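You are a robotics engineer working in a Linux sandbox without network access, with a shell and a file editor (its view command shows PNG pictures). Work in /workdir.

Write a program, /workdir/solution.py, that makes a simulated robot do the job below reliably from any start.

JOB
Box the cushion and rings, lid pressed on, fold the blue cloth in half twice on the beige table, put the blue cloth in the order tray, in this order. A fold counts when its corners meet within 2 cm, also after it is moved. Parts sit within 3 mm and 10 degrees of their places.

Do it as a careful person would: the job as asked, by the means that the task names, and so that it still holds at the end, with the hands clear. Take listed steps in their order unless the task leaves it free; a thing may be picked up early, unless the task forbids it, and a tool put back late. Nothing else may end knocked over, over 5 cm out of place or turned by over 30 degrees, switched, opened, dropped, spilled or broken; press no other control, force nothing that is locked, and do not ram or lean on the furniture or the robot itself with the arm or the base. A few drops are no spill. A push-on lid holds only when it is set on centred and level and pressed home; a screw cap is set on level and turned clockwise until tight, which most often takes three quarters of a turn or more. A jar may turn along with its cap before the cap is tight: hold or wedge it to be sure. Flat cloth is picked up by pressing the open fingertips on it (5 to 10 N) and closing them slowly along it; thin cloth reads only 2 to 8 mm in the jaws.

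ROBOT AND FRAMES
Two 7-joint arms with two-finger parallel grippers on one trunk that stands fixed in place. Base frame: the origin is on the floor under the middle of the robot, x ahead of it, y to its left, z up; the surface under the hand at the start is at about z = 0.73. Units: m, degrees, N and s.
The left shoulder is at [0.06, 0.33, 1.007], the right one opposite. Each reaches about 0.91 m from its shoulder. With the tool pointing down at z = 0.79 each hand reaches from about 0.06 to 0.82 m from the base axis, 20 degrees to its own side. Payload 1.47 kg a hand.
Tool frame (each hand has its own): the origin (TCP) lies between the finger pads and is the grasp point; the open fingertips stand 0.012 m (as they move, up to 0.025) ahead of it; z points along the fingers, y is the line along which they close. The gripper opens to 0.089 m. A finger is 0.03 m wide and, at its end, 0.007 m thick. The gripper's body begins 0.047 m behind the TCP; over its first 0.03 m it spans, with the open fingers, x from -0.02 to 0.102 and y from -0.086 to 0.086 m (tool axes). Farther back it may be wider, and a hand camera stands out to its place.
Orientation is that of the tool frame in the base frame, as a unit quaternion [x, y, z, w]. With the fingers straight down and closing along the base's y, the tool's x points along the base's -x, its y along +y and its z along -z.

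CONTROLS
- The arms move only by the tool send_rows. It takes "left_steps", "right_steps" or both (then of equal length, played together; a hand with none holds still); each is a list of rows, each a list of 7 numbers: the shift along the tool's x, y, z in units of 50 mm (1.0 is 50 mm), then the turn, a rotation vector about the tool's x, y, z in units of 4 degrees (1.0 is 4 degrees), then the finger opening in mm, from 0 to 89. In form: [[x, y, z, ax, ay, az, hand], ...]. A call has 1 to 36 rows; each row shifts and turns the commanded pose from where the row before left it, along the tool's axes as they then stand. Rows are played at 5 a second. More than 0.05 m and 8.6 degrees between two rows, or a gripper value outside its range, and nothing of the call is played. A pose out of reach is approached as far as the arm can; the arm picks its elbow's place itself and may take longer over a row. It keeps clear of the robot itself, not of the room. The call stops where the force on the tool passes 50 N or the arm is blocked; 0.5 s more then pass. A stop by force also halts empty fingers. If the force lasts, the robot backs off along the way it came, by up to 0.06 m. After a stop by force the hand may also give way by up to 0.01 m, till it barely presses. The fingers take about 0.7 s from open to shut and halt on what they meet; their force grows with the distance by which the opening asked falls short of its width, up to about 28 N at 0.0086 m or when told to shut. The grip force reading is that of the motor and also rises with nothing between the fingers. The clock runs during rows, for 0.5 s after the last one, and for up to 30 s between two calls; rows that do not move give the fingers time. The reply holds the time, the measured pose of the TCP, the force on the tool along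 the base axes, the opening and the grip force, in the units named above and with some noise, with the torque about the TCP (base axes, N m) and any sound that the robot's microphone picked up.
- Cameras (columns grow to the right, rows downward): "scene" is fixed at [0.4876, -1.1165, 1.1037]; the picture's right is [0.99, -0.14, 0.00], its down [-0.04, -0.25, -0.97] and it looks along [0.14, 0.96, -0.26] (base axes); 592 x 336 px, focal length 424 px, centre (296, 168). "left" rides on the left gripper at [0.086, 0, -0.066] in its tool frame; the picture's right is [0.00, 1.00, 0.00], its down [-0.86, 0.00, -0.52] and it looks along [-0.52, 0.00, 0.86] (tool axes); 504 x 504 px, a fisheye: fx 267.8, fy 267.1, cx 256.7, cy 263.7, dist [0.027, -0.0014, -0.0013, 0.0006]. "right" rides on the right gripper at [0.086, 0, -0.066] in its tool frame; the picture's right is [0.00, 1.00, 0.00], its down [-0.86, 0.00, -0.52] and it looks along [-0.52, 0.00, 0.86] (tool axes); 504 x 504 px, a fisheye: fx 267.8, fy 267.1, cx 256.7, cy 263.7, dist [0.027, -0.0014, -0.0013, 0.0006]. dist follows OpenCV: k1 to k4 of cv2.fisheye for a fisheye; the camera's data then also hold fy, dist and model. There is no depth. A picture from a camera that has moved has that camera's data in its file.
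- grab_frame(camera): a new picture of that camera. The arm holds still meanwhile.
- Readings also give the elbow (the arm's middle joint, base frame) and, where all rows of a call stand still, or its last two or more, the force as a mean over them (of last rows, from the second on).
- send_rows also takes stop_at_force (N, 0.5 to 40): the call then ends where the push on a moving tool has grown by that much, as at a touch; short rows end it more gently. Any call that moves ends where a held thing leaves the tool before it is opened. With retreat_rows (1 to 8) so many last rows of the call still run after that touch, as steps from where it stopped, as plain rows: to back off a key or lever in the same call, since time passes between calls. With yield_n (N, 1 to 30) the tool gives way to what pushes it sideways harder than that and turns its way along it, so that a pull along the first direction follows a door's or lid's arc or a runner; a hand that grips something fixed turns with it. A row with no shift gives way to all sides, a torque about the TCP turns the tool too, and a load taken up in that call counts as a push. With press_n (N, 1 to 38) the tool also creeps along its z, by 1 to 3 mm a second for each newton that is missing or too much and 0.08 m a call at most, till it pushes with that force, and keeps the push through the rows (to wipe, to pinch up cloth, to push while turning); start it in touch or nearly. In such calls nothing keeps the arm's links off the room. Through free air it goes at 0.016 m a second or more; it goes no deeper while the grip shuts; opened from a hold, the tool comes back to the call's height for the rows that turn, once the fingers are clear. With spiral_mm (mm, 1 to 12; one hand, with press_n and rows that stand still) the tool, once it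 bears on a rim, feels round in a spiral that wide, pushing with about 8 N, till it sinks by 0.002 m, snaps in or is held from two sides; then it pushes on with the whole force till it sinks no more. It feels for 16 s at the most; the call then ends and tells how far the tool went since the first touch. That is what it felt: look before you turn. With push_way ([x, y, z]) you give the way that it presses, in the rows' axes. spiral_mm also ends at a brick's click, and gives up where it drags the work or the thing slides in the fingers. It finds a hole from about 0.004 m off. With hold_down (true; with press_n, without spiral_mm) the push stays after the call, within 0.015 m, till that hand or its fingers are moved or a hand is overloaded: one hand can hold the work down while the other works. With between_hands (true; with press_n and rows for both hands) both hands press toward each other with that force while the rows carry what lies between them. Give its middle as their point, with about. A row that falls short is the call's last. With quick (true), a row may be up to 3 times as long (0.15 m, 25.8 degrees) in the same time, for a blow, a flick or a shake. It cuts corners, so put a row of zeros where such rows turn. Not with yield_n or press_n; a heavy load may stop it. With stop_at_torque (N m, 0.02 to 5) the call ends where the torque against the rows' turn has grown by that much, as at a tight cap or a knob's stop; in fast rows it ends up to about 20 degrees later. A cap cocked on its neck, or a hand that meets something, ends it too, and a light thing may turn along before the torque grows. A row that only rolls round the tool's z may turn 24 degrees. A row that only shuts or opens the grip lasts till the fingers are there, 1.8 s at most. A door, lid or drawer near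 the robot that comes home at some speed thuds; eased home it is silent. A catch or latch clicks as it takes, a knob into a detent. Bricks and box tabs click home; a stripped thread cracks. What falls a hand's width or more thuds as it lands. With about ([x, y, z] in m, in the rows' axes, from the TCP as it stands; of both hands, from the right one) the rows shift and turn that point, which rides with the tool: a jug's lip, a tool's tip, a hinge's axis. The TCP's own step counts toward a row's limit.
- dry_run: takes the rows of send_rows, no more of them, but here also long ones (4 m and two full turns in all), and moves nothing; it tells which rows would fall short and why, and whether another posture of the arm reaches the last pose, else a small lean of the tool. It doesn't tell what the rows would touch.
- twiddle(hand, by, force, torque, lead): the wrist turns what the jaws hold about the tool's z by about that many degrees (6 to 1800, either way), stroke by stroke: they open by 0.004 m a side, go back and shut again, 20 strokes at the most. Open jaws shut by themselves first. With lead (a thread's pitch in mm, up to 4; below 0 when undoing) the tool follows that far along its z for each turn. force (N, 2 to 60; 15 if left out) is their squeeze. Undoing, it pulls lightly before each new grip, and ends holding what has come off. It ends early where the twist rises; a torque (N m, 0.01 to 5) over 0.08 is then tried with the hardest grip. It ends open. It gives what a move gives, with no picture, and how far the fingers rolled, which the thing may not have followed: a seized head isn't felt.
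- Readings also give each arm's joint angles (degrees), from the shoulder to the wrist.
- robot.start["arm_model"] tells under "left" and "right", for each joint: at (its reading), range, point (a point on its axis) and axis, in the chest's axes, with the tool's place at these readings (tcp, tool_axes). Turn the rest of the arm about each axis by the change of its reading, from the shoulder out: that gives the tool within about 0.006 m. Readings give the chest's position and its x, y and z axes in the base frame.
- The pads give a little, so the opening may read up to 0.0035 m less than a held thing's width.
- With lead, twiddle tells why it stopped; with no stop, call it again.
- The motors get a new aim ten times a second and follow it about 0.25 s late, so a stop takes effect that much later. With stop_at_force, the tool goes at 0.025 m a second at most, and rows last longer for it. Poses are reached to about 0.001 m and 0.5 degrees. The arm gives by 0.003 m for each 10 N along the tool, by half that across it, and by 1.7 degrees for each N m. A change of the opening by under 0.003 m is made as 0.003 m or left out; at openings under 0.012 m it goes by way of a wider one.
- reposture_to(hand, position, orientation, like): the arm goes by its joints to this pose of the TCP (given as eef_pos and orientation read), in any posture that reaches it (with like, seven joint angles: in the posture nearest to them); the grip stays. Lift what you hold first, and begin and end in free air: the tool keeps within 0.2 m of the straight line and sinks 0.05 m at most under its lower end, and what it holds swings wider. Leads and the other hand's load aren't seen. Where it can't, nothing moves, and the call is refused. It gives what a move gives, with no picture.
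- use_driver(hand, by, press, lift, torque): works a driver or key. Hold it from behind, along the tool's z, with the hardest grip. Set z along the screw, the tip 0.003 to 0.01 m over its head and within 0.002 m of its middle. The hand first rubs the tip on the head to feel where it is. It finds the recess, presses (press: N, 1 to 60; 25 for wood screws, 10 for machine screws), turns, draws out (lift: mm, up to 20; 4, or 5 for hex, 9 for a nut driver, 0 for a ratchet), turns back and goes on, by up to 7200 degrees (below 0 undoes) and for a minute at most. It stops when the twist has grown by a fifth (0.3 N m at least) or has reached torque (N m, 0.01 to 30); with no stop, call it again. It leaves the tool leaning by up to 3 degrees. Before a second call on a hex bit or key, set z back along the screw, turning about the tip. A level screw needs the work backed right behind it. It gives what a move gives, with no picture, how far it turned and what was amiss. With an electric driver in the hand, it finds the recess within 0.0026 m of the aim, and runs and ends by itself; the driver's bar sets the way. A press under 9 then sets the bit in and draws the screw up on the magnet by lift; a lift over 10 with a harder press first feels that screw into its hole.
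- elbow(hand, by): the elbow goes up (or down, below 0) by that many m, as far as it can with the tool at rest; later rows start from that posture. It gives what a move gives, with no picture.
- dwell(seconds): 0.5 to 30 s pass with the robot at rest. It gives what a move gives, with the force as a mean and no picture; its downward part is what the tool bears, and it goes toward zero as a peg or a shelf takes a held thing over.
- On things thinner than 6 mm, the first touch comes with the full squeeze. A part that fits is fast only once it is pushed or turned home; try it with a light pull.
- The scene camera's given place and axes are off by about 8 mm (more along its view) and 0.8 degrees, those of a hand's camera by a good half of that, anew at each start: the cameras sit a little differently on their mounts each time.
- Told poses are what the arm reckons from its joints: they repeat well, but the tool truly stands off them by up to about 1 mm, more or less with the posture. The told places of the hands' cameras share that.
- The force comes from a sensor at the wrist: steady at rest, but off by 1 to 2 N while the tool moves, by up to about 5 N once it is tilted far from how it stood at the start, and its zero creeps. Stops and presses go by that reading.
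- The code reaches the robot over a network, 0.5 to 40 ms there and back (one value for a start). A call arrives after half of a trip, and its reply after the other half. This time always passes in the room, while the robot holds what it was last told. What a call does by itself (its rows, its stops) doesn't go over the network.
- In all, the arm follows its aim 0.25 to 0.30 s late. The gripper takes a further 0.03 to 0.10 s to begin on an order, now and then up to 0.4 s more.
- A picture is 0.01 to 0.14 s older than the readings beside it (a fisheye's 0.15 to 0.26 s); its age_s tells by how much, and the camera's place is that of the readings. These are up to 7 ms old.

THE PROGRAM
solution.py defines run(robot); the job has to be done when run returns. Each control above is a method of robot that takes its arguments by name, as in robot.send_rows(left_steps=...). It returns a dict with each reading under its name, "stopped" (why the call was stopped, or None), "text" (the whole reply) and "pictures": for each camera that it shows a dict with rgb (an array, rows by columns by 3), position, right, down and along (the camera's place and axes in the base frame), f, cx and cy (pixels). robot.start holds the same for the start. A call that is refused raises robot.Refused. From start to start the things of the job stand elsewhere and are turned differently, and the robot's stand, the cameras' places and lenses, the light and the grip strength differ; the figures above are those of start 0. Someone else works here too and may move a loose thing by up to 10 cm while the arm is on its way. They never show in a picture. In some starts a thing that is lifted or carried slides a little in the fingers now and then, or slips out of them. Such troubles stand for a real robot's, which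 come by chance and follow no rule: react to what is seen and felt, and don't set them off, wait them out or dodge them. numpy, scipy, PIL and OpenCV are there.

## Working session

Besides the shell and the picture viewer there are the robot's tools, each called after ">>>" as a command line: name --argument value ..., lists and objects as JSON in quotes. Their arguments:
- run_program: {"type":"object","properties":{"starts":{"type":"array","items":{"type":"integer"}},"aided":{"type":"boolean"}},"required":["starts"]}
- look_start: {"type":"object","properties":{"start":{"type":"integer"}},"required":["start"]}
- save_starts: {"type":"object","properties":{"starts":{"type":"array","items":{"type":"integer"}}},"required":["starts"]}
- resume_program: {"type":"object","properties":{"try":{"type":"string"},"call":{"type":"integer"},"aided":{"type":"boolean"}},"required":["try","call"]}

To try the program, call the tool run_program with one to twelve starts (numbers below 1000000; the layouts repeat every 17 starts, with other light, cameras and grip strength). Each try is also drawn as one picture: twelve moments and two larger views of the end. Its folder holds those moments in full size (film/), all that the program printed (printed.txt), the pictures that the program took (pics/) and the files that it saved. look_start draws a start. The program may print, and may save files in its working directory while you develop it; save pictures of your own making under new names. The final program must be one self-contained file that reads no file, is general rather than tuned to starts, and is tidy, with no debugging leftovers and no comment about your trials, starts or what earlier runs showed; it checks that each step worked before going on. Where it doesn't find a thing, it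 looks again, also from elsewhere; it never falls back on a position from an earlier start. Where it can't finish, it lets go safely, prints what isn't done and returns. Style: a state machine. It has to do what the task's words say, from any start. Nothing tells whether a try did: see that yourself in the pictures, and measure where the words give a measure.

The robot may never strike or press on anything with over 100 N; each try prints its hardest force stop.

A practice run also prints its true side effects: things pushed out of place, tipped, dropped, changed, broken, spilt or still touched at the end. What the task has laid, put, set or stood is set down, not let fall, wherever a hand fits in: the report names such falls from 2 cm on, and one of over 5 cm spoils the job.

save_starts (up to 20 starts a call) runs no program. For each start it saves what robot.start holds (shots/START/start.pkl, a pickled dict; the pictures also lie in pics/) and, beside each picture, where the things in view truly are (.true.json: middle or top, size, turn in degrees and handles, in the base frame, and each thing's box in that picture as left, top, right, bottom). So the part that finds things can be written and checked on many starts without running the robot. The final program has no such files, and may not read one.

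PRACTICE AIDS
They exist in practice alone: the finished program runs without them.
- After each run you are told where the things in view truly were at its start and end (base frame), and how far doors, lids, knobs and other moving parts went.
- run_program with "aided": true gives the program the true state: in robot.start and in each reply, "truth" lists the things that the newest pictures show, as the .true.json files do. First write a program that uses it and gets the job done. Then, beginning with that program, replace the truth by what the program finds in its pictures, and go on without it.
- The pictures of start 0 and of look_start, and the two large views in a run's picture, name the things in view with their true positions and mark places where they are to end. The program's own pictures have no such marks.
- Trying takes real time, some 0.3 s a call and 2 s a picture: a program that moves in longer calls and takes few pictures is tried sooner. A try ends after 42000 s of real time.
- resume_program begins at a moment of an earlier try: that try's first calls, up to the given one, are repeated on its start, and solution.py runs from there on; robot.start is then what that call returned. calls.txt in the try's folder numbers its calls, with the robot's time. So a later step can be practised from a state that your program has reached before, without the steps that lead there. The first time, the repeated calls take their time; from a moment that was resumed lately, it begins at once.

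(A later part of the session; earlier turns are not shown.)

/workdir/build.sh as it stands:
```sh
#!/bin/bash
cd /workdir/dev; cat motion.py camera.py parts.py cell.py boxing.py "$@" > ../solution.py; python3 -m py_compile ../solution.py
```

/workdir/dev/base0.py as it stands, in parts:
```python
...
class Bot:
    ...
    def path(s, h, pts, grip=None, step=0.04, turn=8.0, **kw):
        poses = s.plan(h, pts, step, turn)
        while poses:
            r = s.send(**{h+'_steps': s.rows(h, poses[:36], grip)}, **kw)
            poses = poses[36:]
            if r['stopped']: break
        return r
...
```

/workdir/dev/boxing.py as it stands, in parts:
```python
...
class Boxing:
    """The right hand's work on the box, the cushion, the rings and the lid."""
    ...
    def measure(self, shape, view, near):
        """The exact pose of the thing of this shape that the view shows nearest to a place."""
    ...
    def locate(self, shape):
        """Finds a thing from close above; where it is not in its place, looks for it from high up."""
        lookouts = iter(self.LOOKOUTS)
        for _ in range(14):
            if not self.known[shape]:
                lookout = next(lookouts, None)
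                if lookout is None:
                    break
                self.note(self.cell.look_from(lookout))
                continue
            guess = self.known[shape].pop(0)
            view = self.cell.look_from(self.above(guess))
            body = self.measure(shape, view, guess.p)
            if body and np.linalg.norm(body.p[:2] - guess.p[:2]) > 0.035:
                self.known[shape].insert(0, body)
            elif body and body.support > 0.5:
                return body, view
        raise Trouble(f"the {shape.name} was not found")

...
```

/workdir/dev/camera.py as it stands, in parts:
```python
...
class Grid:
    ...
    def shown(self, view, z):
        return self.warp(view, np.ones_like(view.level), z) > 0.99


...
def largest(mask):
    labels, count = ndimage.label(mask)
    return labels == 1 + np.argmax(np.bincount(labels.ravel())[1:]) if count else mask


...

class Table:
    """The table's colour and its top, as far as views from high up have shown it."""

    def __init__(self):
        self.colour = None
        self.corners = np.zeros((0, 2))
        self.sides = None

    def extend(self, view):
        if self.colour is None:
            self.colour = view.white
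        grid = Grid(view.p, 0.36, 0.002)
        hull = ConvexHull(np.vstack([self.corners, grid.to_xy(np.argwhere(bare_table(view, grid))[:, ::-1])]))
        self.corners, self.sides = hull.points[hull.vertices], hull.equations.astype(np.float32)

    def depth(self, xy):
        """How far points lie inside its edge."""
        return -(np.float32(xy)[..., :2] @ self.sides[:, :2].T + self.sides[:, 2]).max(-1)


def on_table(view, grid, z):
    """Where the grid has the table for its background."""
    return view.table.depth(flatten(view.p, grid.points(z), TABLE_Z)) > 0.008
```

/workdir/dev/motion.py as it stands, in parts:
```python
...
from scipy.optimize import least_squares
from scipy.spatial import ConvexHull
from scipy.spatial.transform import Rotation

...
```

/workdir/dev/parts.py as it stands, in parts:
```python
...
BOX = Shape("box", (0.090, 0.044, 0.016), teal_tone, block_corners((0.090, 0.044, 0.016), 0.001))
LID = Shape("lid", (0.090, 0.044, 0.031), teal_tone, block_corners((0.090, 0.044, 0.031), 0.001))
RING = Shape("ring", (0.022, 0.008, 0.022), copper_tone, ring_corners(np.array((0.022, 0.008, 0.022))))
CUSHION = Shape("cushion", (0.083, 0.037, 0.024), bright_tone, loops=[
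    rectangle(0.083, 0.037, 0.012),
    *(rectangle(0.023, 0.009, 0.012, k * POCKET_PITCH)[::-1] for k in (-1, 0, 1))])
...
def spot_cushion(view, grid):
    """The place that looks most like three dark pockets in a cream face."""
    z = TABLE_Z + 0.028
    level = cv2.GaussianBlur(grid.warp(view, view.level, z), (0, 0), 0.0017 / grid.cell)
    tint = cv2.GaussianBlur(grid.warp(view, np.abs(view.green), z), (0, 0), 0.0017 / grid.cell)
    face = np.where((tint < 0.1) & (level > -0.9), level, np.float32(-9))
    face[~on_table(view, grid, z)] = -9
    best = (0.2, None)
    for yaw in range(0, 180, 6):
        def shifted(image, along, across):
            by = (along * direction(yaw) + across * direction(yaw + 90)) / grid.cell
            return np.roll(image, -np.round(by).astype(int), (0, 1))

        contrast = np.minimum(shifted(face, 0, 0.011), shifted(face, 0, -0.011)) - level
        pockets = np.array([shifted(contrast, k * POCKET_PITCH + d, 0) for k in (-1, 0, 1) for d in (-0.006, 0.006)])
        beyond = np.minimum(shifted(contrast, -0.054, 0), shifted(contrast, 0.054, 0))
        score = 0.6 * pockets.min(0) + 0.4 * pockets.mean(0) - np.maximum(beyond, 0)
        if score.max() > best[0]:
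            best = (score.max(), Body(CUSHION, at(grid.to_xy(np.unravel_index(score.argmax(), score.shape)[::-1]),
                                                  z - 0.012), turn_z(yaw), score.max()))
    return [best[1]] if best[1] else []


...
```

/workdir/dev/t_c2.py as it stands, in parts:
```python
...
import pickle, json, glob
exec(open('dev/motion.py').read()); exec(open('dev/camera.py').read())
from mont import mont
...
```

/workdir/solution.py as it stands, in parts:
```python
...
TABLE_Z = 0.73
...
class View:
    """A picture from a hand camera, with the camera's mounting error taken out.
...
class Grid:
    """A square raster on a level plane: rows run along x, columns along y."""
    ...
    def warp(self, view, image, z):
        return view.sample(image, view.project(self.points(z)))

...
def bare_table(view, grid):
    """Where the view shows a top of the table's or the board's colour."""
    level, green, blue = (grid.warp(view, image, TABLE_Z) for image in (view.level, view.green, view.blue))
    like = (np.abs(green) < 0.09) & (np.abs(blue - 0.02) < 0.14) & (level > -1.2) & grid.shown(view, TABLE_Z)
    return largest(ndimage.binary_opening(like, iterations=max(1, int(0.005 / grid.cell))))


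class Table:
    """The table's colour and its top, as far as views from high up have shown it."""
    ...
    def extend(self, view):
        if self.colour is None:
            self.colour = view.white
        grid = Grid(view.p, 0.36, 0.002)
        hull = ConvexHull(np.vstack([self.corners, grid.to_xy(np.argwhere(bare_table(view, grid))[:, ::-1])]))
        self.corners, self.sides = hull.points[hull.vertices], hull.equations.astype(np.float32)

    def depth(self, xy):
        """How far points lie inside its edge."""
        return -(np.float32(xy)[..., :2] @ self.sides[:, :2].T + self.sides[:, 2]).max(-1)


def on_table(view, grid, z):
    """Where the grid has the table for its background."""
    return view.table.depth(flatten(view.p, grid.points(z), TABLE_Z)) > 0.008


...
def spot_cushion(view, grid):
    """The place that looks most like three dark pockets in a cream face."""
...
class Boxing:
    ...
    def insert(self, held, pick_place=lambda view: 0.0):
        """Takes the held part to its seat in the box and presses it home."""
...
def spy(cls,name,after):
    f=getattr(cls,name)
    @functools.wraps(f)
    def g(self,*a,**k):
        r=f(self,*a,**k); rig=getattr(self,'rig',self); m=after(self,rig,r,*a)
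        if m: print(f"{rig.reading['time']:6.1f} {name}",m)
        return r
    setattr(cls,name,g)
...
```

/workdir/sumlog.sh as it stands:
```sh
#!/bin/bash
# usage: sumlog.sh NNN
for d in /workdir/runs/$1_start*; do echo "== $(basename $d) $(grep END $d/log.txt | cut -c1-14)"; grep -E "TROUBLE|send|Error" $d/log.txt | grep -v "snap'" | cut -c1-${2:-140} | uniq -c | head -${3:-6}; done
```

```bash
cd /workdir && rm -f v/a.png && ./build.sh && cat > dev/t_hull.py <<'EOF'
import sys,pickle,glob; sys.path.insert(0,'/workdir')
from solution import *
ims=[]
for f in sorted(glob.glob('runs/02[12]_start*/spy.pkl')+glob.glob('runs/019_start*/spy.pkl')):
    P=pickle.load(open(f,'rb')); T=Table()
    for t,cam,pic,truth,r in P[:2]:
        v=View(pic,np.zeros(6),T); T.extend(v)
        if '022_start13' in f:
            g=Grid(v.p,0.36,0.002); im=g.warp(v,v.rgb,TABLE_Z)[...,::-1].copy(); m=bare_table(v,g); im[m,1]=200; ims.append(im)
    tb=[t for t in P[0][3] if t['name']=='beige table'][0]['top']
    ys=np.arange(-0.8,0,0.002); xs=np.arange(0,0.5,0.002)
    e=[ys[np.argmax(T.depth(np.c_[np.full(len(ys),x),ys])>0)]-(tb[1]-0.5585) for x in (0.35,0.6)]
    fr=[xs[np.argmax(T.depth(np.c_[xs,np.full(len(xs),y)])>0)]-(tb[0]-0.395) for y in (-0.3,0.0)]
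    print(f.split('/')[1],np.round(e,3),np.round(fr,3),end=' | ')
cv2.imwrite('v/a.png',np.hstack(ims))
EOF
python3 dev/t_hull.py; grep -n -B12 "cushion was not" runs/022_start13/log.txt | cut -c1-150
```

```text
019_start0 [-0.039 -0.105] [-0.013 -0.013] | 019_start1 [-0.063 -0.149] [-0.011 -0.013] | 019_start16 [-0.031 -0.035] [-0.019 -0.021] | 019_start2 [-0.073 -0.057] [-0.063 -0.031] | 019_start3 [-0.073 -0.073] [0.003 0.005] | 019_start4 [-0.023 -0.017] [-0.019 -0.045] | 019_start5 [-0.071 -0.037] [-0.081 -0.093] | 019_start6 [-0.003 -0.007] [-0.019 -0.043] | 019_start7 [-0.239 -0.103] [-0.079 -0.035] | 019_start9 [-0.001 -0.005] [0.001 0.001] | 021_start0 [-0.039 -0.105] [-0.011 -0.011] | 021_start10 [-0.033 -0.057] [ 0.001 -0.001] | 021_start11 [-0.019 -0.009] [-0.023 -0.023] | 021_start12 [-0.001 -0.005] [-0.003 -0.005] | 021_start13 [-0.121 -0.121] [-0.007 -0.007] | 021_start15 [-0.067 -0.049] [-0.021 -0.043] | 021_start3 [-0.073 -0.073] [0.003 0.005] | 021_start6 [-0.003 -0.005] [-0.019 -0.043] | 021_start8 [-0.007 -0.013] [-0.049 -0.085] | 022_start11 [-0.019 -0.005] [-0.023 -0.023] | 022_start13 [-0.123 -0.123] [-0.007 -0.009] | 022_start14 [-0.001 -0.001] [-0.009 -0.041] | 022_start15 [-0.067 -0.045] [-0.021 -0.043] | 022_start5 [-0.071 -0.037] [-0.081 -0.091] | 16-  60.0 measure cushion [0.3663 0.0449 0.749 ] yaw 113.9 tilt 11.4 sup 0.15 err [ 18.3 -54.1   7. ] -44.1 truetilt 0
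17-  63.8 measure cushion [0.3385 0.078  0.7436] yaw 157.7 tilt 2.5 sup 0.37 err [ -9.5 -21.    1.6] -0.3 truetilt 0
18-  68.5 measure cushion [ 0.2164 -0.0433  0.7477] yaw 93.1 tilt 4.4 sup 0.19 err [-131.6 -142.3    5.7] -64.9 truetilt 0
19-  72.7 measure cushion [0.279  0.0511 0.7451] yaw 16.8 tilt 1.7 sup 0.15 err [-69.  -47.9   3.1] 38.8 truetilt 0
20-  76.0 measure cushion [0.3818 0.0169 0.7433] yaw 121.0 tilt 2.1 sup 0.16 err [ 33.8 -82.1   1.3] -37.0 truetilt 0
21-  80.1 measure cushion [ 0.5041 -0.0787  0.746 ] yaw 123.1 tilt 3.7 sup 0.15 err [ 156.1 -177.7    4. ] -34.9 truetilt 0
22-  85.9 measure cushion [0.3774 0.0138 0.747 ] yaw 123.1 tilt 2.1 sup 0.16 err [ 29.4 -85.2   5. ] -34.9 truetilt 0
23-  91.8 measure cushion [ 0.5017 -0.0756  0.7463] yaw 125.9 tilt 4.9 sup 0.16 err [ 153.7 -174.6    4.3] -32.1 truetilt 0
24-  97.7 measure cushion [0.371  0.0092 0.748 ] yaw 126.1 tilt 0.4 sup 0.15 err [ 23.  -89.8   6. ] -31.9 truetilt 0
25- 103.6 measure cushion [ 0.5003 -0.0746  0.745 ] yaw 128.5 tilt 4.4 sup 0.16 err [ 152.3 -173.6    3. ] -29.5 truetilt 0
26- 109.5 measure cushion [ 0.4812 -0.2067  0.7463] yaw 17.4 tilt 2.6 sup 0.10 err [ 133.2 -305.7    4.3] 39.4 truetilt 0
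27- 112.5 measure cushion [ 0.5209 -0.0623  0.7461] yaw 128.1 tilt 2.5 sup 0.18 err [ 172.9 -161.3    4.1] -29.9 truetilt 0
28:TROUBLE the cushion was not found
```

View /workdir/v/a.png

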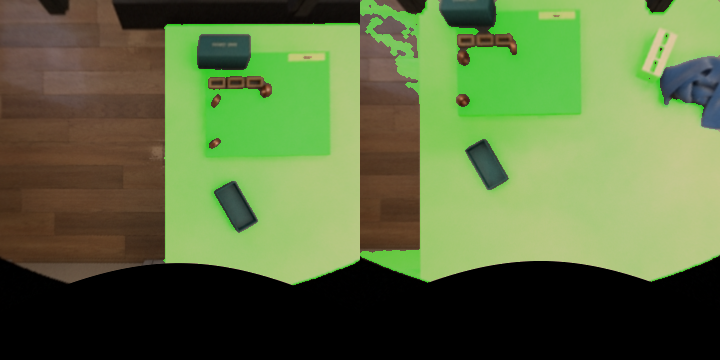

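```bash
cd /workdir && rm -f v/a.png && python3 - <<'EOF'
s=open('dev/camera.py').read()
a=s.index('class Table'); b=s.index('def on_table')
s=s[:a]+'''class Table:
    """The table's colour, and its near and right edges as far as views from high up have shown them."""

    def __init__(self):
        self.colour = None
        self.corner = np.full(2, np.inf)

    def extend(self, view):
        if self.colour is None:
            self.colour = view.white
        grid = Grid(view.p, 0.36, 0.002)
        level, green, blue = (grid.warp(view, image, TABLE_Z) for image in (view.level, view.green, view.blue))
        plain = (np.abs(green) < 0.06) & (np.abs(blue) < 0.08) & (level > -0.6)
        plain = largest(ndimage.binary_opening(plain & grid.shown(view, TABLE_Z), iterations=3))
        if not plain.any():
            return
        for axis in (0, 1):
            count = plain.sum(1 - axis)
            begins = ndimage.median_filter(count, 9) > 0.3 * count.max()
            self.corner[axis] = min(self.corner[axis], grid.origin[axis] + grid.cell * np.argmax(begins))

    def depth(self, xy):
        """How far points lie inside these edges."""
        return (np.asarray(xy)[..., :2] - self.corner).min(-1)


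'''+s[b:]
open('dev/camera.py','w').write(s)
s=open('dev/motion.py').read()
s=s.replace("from scipy.spatial import ConvexHull\n","")
open('dev/motion.py','w').write(s)
EOF
./build.sh && cat > dev/t_hull.py <<'EOF'
import sys,pickle,glob; sys.path.insert(0,'/workdir')
from solution import *
for f in sorted(glob.glob('runs/02[12]_start*/spy.pkl')+glob.glob('runs/019_start*/spy.pkl')):
    P=pickle.load(open(f,'rb')); T=Table(); o=[]
    tb=[t for t in P[0][3] if t['name']=='beige table'][0]['top']
    for t,cam,pic,truth,r in [p for p in P if p[4]['right_eef_pos'][2]>0.95][:12]:
        v=View(pic,np.zeros(6),T); T.extend(v); o.append(((T.corner-[tb[0]-0.395,tb[1]-0.5585])*1000).round().astype(int).tolist())
    print(f.split('/')[1][2:],o[0],o[-1],end=' | ')
P=pickle.load(open('runs/022_start13/spy.pkl','rb')); T=Table(); T.extend(View(P[0][2],np.zeros(6),T)); ims=[]
for t,cam,pic,truth,r in P:
    if 52<t<64:
        v=View(pic,np.zeros(6),T); print('\n',t,r['right_eef_pos'],[(b.p.round(3),round(b.yaw),round(float(b.support),2)) for b in spot_cushion(v,Grid((0.348,0.099),0.13,0.001))]); ims.append(pic['rgb'][...,::-1])
cv2.imwrite('v/a.png',np.hstack(ims[-3:]))
EOF
python3 dev/t_hull.py; sed -n 8,17p runs/022_start13/log.txt | cut -c1-150
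```

```text
9_start0 [-12, 0] [-13, -3] | 9_start1 [-9, -5] [-9, -6] | 9_start16 [-11, -7] [-16, -14] | 9_start2 [-1, 2] [-3, 1] | 9_start3 [6, -1] [2, -3] | 9_start4 [-8, -5] [-8, -5] | 9_start5 [-4, -5] [-4, -7] | 9_start6 [-5, -4] [-7, -4] | 9_start7 [-2, -4] [-2, -7] | 9_start9 [2, 1] [2, -1] | 1_start0 [-11, -1] [-13, -1] | 1_start10 [2, -1] [0, -2] | 1_start11 [1, 1] [-3, -1] | 1_start12 [-2, 6] [-8, 6] | 1_start13 [-7, -4] [-7, -5] | 1_start15 [-4, 1] [-10, -3] | 1_start3 [6, -1] [2, -2] | 1_start6 [-4, -3] [-5, -3] | 1_start8 [-5, -2] [-8, -4] | 2_start11 [2, 1] [0, 1] | 2_start13 [-5, -4] [-6, -6] | 2_start14 [0, 0] [-1, -1] | 2_start15 [-5, 1] [-5, -3] | 2_start5 [-3, -5] [-5, -7] | 
 52.4 [0.28, 0.1332, 0.842] [(array([0.218, 0.001, 0.746]), 90, 2.28)]

 56.7 [0.2199, -0.0928, 0.8399] [(array([0.297, 0.078, 0.746]), 6, 0.43)]

 60.0 [0.2008, 0.0528, 0.8407] [(array([0.404, 0.227, 0.746]), 120, 0.55)]

 63.8 [0.3971, -0.0239, 0.8402] [(array([0.219, 0.048, 0.746]), 90, 1.2)]
  18.2 measure box [ 0.533  -0.2801  0.7391] yaw 29.6 tilt 0.5 sup 1.00 err [4.  0.9 1.1] -0.4 truetilt 0
  27.4 shut w 0.0431 F 27.0
  29.7 see_held box [ 0.629  -0.3014  0.7943] yaw 0.4 tilt 1.2 sup 0.78 err [ 3.  -0.4  1.3] 0.4 truetilt 0 inhand [ 1.1  1.7 15.7] was [ 0.2  0.  15.
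STATE calibrate
  48.3 calibrate [-2.2  3.1  3.5] [ 0.4   0.46 -0.09]
STATE cushion
  52.4 measure cushion [ 0.2179 -0.0175  0.747 ] yaw 92.3 tilt 3.4 sup 0.20 err [-130.1 -116.5    5. ] -65.7 truetilt 0
  56.7 measure cushion [0.273  0.0709 0.7466] yaw 14.1 tilt 3.3 sup 0.13 err [-75.  -28.1   4.6] 36.1 truetilt 0
  60.0 measure cushion [0.3663 0.0449 0.749 ] yaw 113.9 tilt 11.4 sup 0.15 err [ 18.3 -54.1   7. ] -44.1 truetilt 0
  63.8 measure cushion [0.3385 0.078  0.7436] yaw 157.7 tilt 2.5 sup 0.37 err [ -9.5 -21.    1.6] -0.3 truetilt 0
```

View /workdir/v/a.png

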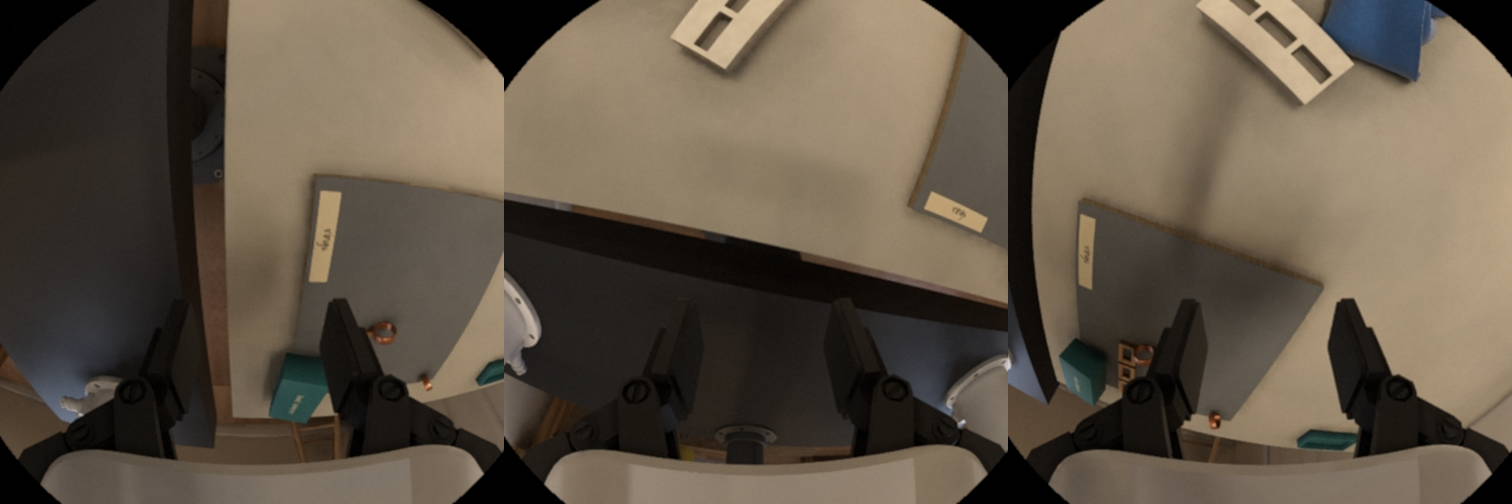

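```bash
cd /workdir && python3 - <<'EOF'
s=open('dev/parts.py').read()
s=s.replace('''    face[~on_table(view, grid, z)] = -9
''','''    face[~ndimage.binary_erosion(on_table(view, grid, z) & grid.shown(view, z), iterations=2)] = -9
    margin = int(0.012 / grid.cell)
    face[:margin] = face[:, :margin] = -9
''')
open('dev/parts.py','w').write(s)
s=open('dev/boxing.py').read()
s=s.replace("if body and np.linalg.norm(body.p[:2] - guess.p[:2]) > 0.035:","if body and body.support > 0.3 and np.linalg.norm(body.p[:2] - guess.p[:2]) > 0.035:")
open('dev/boxing.py','w').write(s)
EOF
./build.sh && cat > dev/t_all.py <<'EOF'
# offline: spot+fit every part in every close-up that has it near the nadir
import sys,pickle,glob; sys.path.insert(0,'/workdir')
from solution import *
N={'ring box':BOX,'ring box lid':LID,'ring cushion':CUSHION,'copper ring':RING}
B=Boxing.__new__(Boxing); B.has_cushion=False; bad=0; n=0
for f in sorted(glob.glob('runs/022_start*/spy.pkl')+glob.glob('runs/021_start[0368]/spy.pkl')):
    P=pickle.load(open(f,'rb')); T=Table(); T.extend(View(P[0][2],np.zeros(6),T))
    for t,cam,pic,truth,r in P:
        if abs(r['right_eef_pos'][2]-0.84)>0.004 or r['right_grasp_force']>3: continue
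        v=View(pic,np.zeros(6),T); box=[x for x in P[-1][3] if x['name']=='ring box']
        for x in truth:
            if x['name'] in N and np.linalg.norm(np.array(x['centre'][:2])-v.p[:2])<0.03 and not (box and np.linalg.norm(np.array(x['centre'][:2])-box[0]['centre'][:2])<0.06):
                b=B.measure(N[x['name']],v,np.array(x['centre'])); n+=1
                if b is None or b.support<0.6 or np.linalg.norm(b.p[:2]-x['centre'][:2])>0.012: bad+=1; print(f,t,x['name'],None if b is None else (b.p.round(3),round(b.support,2)),x['centre'])
print(n,bad)
EOF
python3 dev/t_all.py; ls runs/009_*/ | head -30
```

```text
runs/021_start3/spy.pkl 142.2 copper ring (array([ 0.4  , -0.244,  0.745]), np.float64(0.35)) [0.396, -0.246, 0.743]
runs/021_start3/spy.pkl 146.4 copper ring (array([ 0.4  , -0.243,  0.746]), np.float64(0.4)) [0.396, -0.246, 0.743]
runs/021_start3/spy.pkl 151.5 copper ring (array([ 0.401, -0.244,  0.746]), np.float64(0.36)) [0.396, -0.246, 0.743]
runs/021_start3/spy.pkl 157.7 copper ring (array([ 0.4  , -0.243,  0.746]), np.float64(0.36)) [0.396, -0.246, 0.743]
runs/021_start3/spy.pkl 160.9 copper ring (array([ 0.4  , -0.244,  0.747]), np.float64(0.42)) [0.396, -0.246, 0.743]
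runs/021_start3/spy.pkl 172.6 copper ring (array([ 0.402, -0.244,  0.745]), np.float64(0.38)) [0.396, -0.246, 0.743]
runs/021_start3/spy.pkl 177.9 copper ring (array([ 0.402, -0.245,  0.746]), np.float64(0.36)) [0.396, -0.246, 0.743]
runs/021_start3/spy.pkl 182.2 copper ring (array([ 0.401, -0.244,  0.746]), np.float64(0.36)) [0.396, -0.246, 0.743]
runs/021_start3/spy.pkl 187.3 copper ring (array([ 0.401, -0.245,  0.745]), np.float64(0.38)) [0.396, -0.246, 0.743]
runs/021_start3/spy.pkl 193.3 copper ring (array([ 0.401, -0.245,  0.747]), np.float64(0.36)) [0.396, -0.246, 0.743]
runs/021_start3/spy.pkl 196.5 copper ring (array([ 0.401, -0.244,  0.747]), np.float64(0.35)) [0.396, -0.246, 0.743]
runs/021_start3/spy.pkl 201.6 copper ring (array([ 0.401, -0.244,  0.746]), np.float64(0.36)) [0.396, -0.246, 0.743]
runs/021_start3/spy.pkl 214.4 copper ring (array([ 0.401, -0.243,  0.746]), np.float64(0.32)) [0.396, -0.246, 0.743]
runs/021_start3/spy.pkl 217.3 copper ring (array([ 0.4  , -0.243,  0.747]), np.float64(0.35)) [0.396, -0.246, 0.743]
runs/021_start3/spy.pkl 221.6 copper ring (array([ 0.4  , -0.243,  0.746]), np.float64(0.36)) [0.396, -0.246, 0.743]
runs/021_start3/spy.pkl 226.7 copper ring (array([ 0.401, -0.244,  0.745]), np.float64(0.4)) [0.396, -0.246, 0.743]
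runs/021_start3/spy.pkl 232.8 copper ring (array([ 0.401, -0.244,  0.747]), np.float64(0.42)) [0.396, -0.246, 0.743]
runs/021_start3/spy.pkl 236.0 copper ring (array([ 0.4  , -0.244,  0.747]), np.float64(0.38)) [0.396, -0.246, 0.743]
runs/021_start3/spy.pkl 245.4 copper ring (array([ 0.402, -0.244,  0.746]), np.float64(0.36)) [0.396, -0.246, 0.743]
runs/021_start3/spy.pkl 249.7 copper ring (array([ 0.4  , -0.244,  0.747]), np.float64(0.38)) [0.396, -0.246, 0.743]
runs/021_start3/spy.pkl 254.8 copper ring (array([ 0.402, -0.244,  0.745]), np.float64(0.38)) [0.396, -0.246, 0.743]
runs/021_start3/spy.pkl 260.7 copper ring (array([ 0.401, -0.244,  0.748]), np.float64(0.38)) [0.396, -0.246, 0.743]
runs/021_start3/spy.pkl 263.9 copper ring (array([ 0.4  , -0.243,  0.747]), np.float64(0.35)) [0.396, -0.246, 0.743]
runs/021_start3/spy.pkl 269.1 copper ring (array([ 0.401, -0.244,  0.747]), np.float64(0.32)) [0.396, -0.246, 0.743]
runs/021_start3/spy.pkl 281.8 copper ring (array([ 0.399, -0.243,  0.746]), np.float64(0.36)) [0.396, -0.246, 0.743]
runs/021_start3/spy.pkl 284.7 copper ring (array([ 0.402, -0.246,  0.746]), np.float64(0.38)) [0.396, -0.246, 0.743]
runs/021_start3/spy.pkl 289.0 copper ring (array([ 0.401, -0.245,  0.746]), np.float64(0.32)) [0.396, -0.246, 0.743]
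runs/021_start3/spy.pkl 294.1 copper ring (array([ 0.402, -0.244,  0.746]), np.float64(0.38)) [0.396, -0.246, 0.743]
runs/021_start3/spy.pkl 300.2 copper ring (array([ 0.4  , -0.245,  0.745]), np.float64(0.4)) [0.396, -0.246, 0.743]
runs/021_start3/spy.pkl 303.4 copper ring (array([ 0.4  , -0.243,  0.747]), np.float64(0.38)) [0.396, -0.246, 0.743]
runs/021_start3/spy.pkl 304.6 copper ring (array([ 0.399, -0.243,  0.746]), np.float64(0.4)) [0.396, -0.246, 0.743]
runs/022_start13/spy.pkl 117.4 ring cushion (array([0.219, 0.197, 0.749]), np.float64(0.19)) [0.348, 0.099, 0.742]
runs/022_start13/spy.pkl 133.8 ring cushion (array([0.217, 0.197, 0.748]), np.float64(0.2)) [0.348, 0.099, 0.742]
89 33
runs/009_start16/:
calls.txt
film
film.png
log.txt
pics
printed.txt
solution.py
top01.png
top02.png
top03.png
top04.png
top05.png

runs/009_start4/:
calls.txt
film
film.png
log.txt
pics
printed.txt
solution.py
top01.png
top02.png
top03.png
top04.png
top05.png

runs/009_start5/:
calls.txt
```

```bash
cd /workdir && rm -f v/a.png && cat > dev/t_c13.py <<'EOF'
import sys,pickle,glob; sys.path.insert(0,'/workdir')
from solution import *
P=pickle.load(open('runs/022_start13/spy.pkl','rb')); T=Table(); T.extend(View(P[0][2],np.zeros(6),T))
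for t,cam,pic,truth,r in P:
    if abs(t-117.4)<0.1:
        v=View(pic,np.zeros(6),T); g=Grid((0.348,0.099),0.13,0.001); print([(b.p.round(3),round(b.yaw),round(float(b.support),2)) for b in spot_cushion(v,g)])
        im=g.warp(v,v.rgb,0.758)[...,::-1]; cv2.imwrite('v/a.png',np.hstack([cv2.resize(im,(504,504)),pic['rgb'][...,::-1]]))
EOF
python3 dev/t_c13.py
```

```text
[(array([0.22 , 0.168, 0.746]), 90, 1.54)]
```

View /workdir/v/a.png

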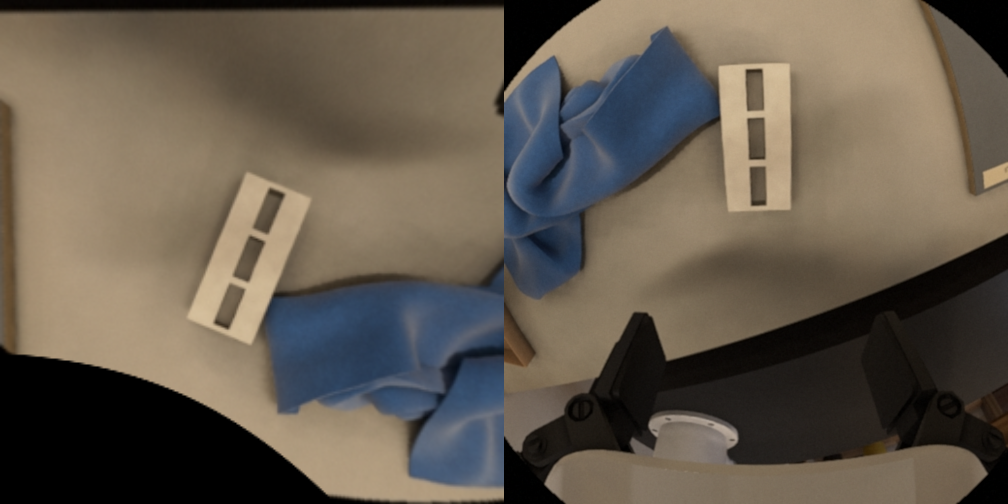

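```bash
cd /workdir && sed -i 's/    face\[:margin\] = face\[:, :margin\] = -9/    face[:margin] = face[-margin:] = face[:, :margin] = face[:, -margin:] = -9/' dev/parts.py && ./build.sh && python3 dev/t_c13.py; cat tops.py; rm -f v/a.png; python3 tops.py 009; ls v
```

```text
[(array([0.353, 0.097, 0.746]), 156, 0.64)]
import sys,glob,cv2,numpy as np
from mont import mont
runs=sorted(glob.glob(f'runs/{sys.argv[1]}*')); sc=float(sys.argv[2]) if len(sys.argv)>2 else 0.65
L=[sorted(glob.glob(r+'/top*.png')) for r in runs]; n=max(map(len,L)); F=[]
for r,l in zip(runs,L):
    l=[cv2.imread(f) for f in l]
    if l: cv2.putText(l[0],r.split('_')[-1],(5,45),0,0.8,(0,255,0),2)
    F+=l+[np.zeros((10,10,3),np.uint8)]*(n-len(l))
mont(F,'v/a.png',n,sc)
a.png
b.png
c.png
```

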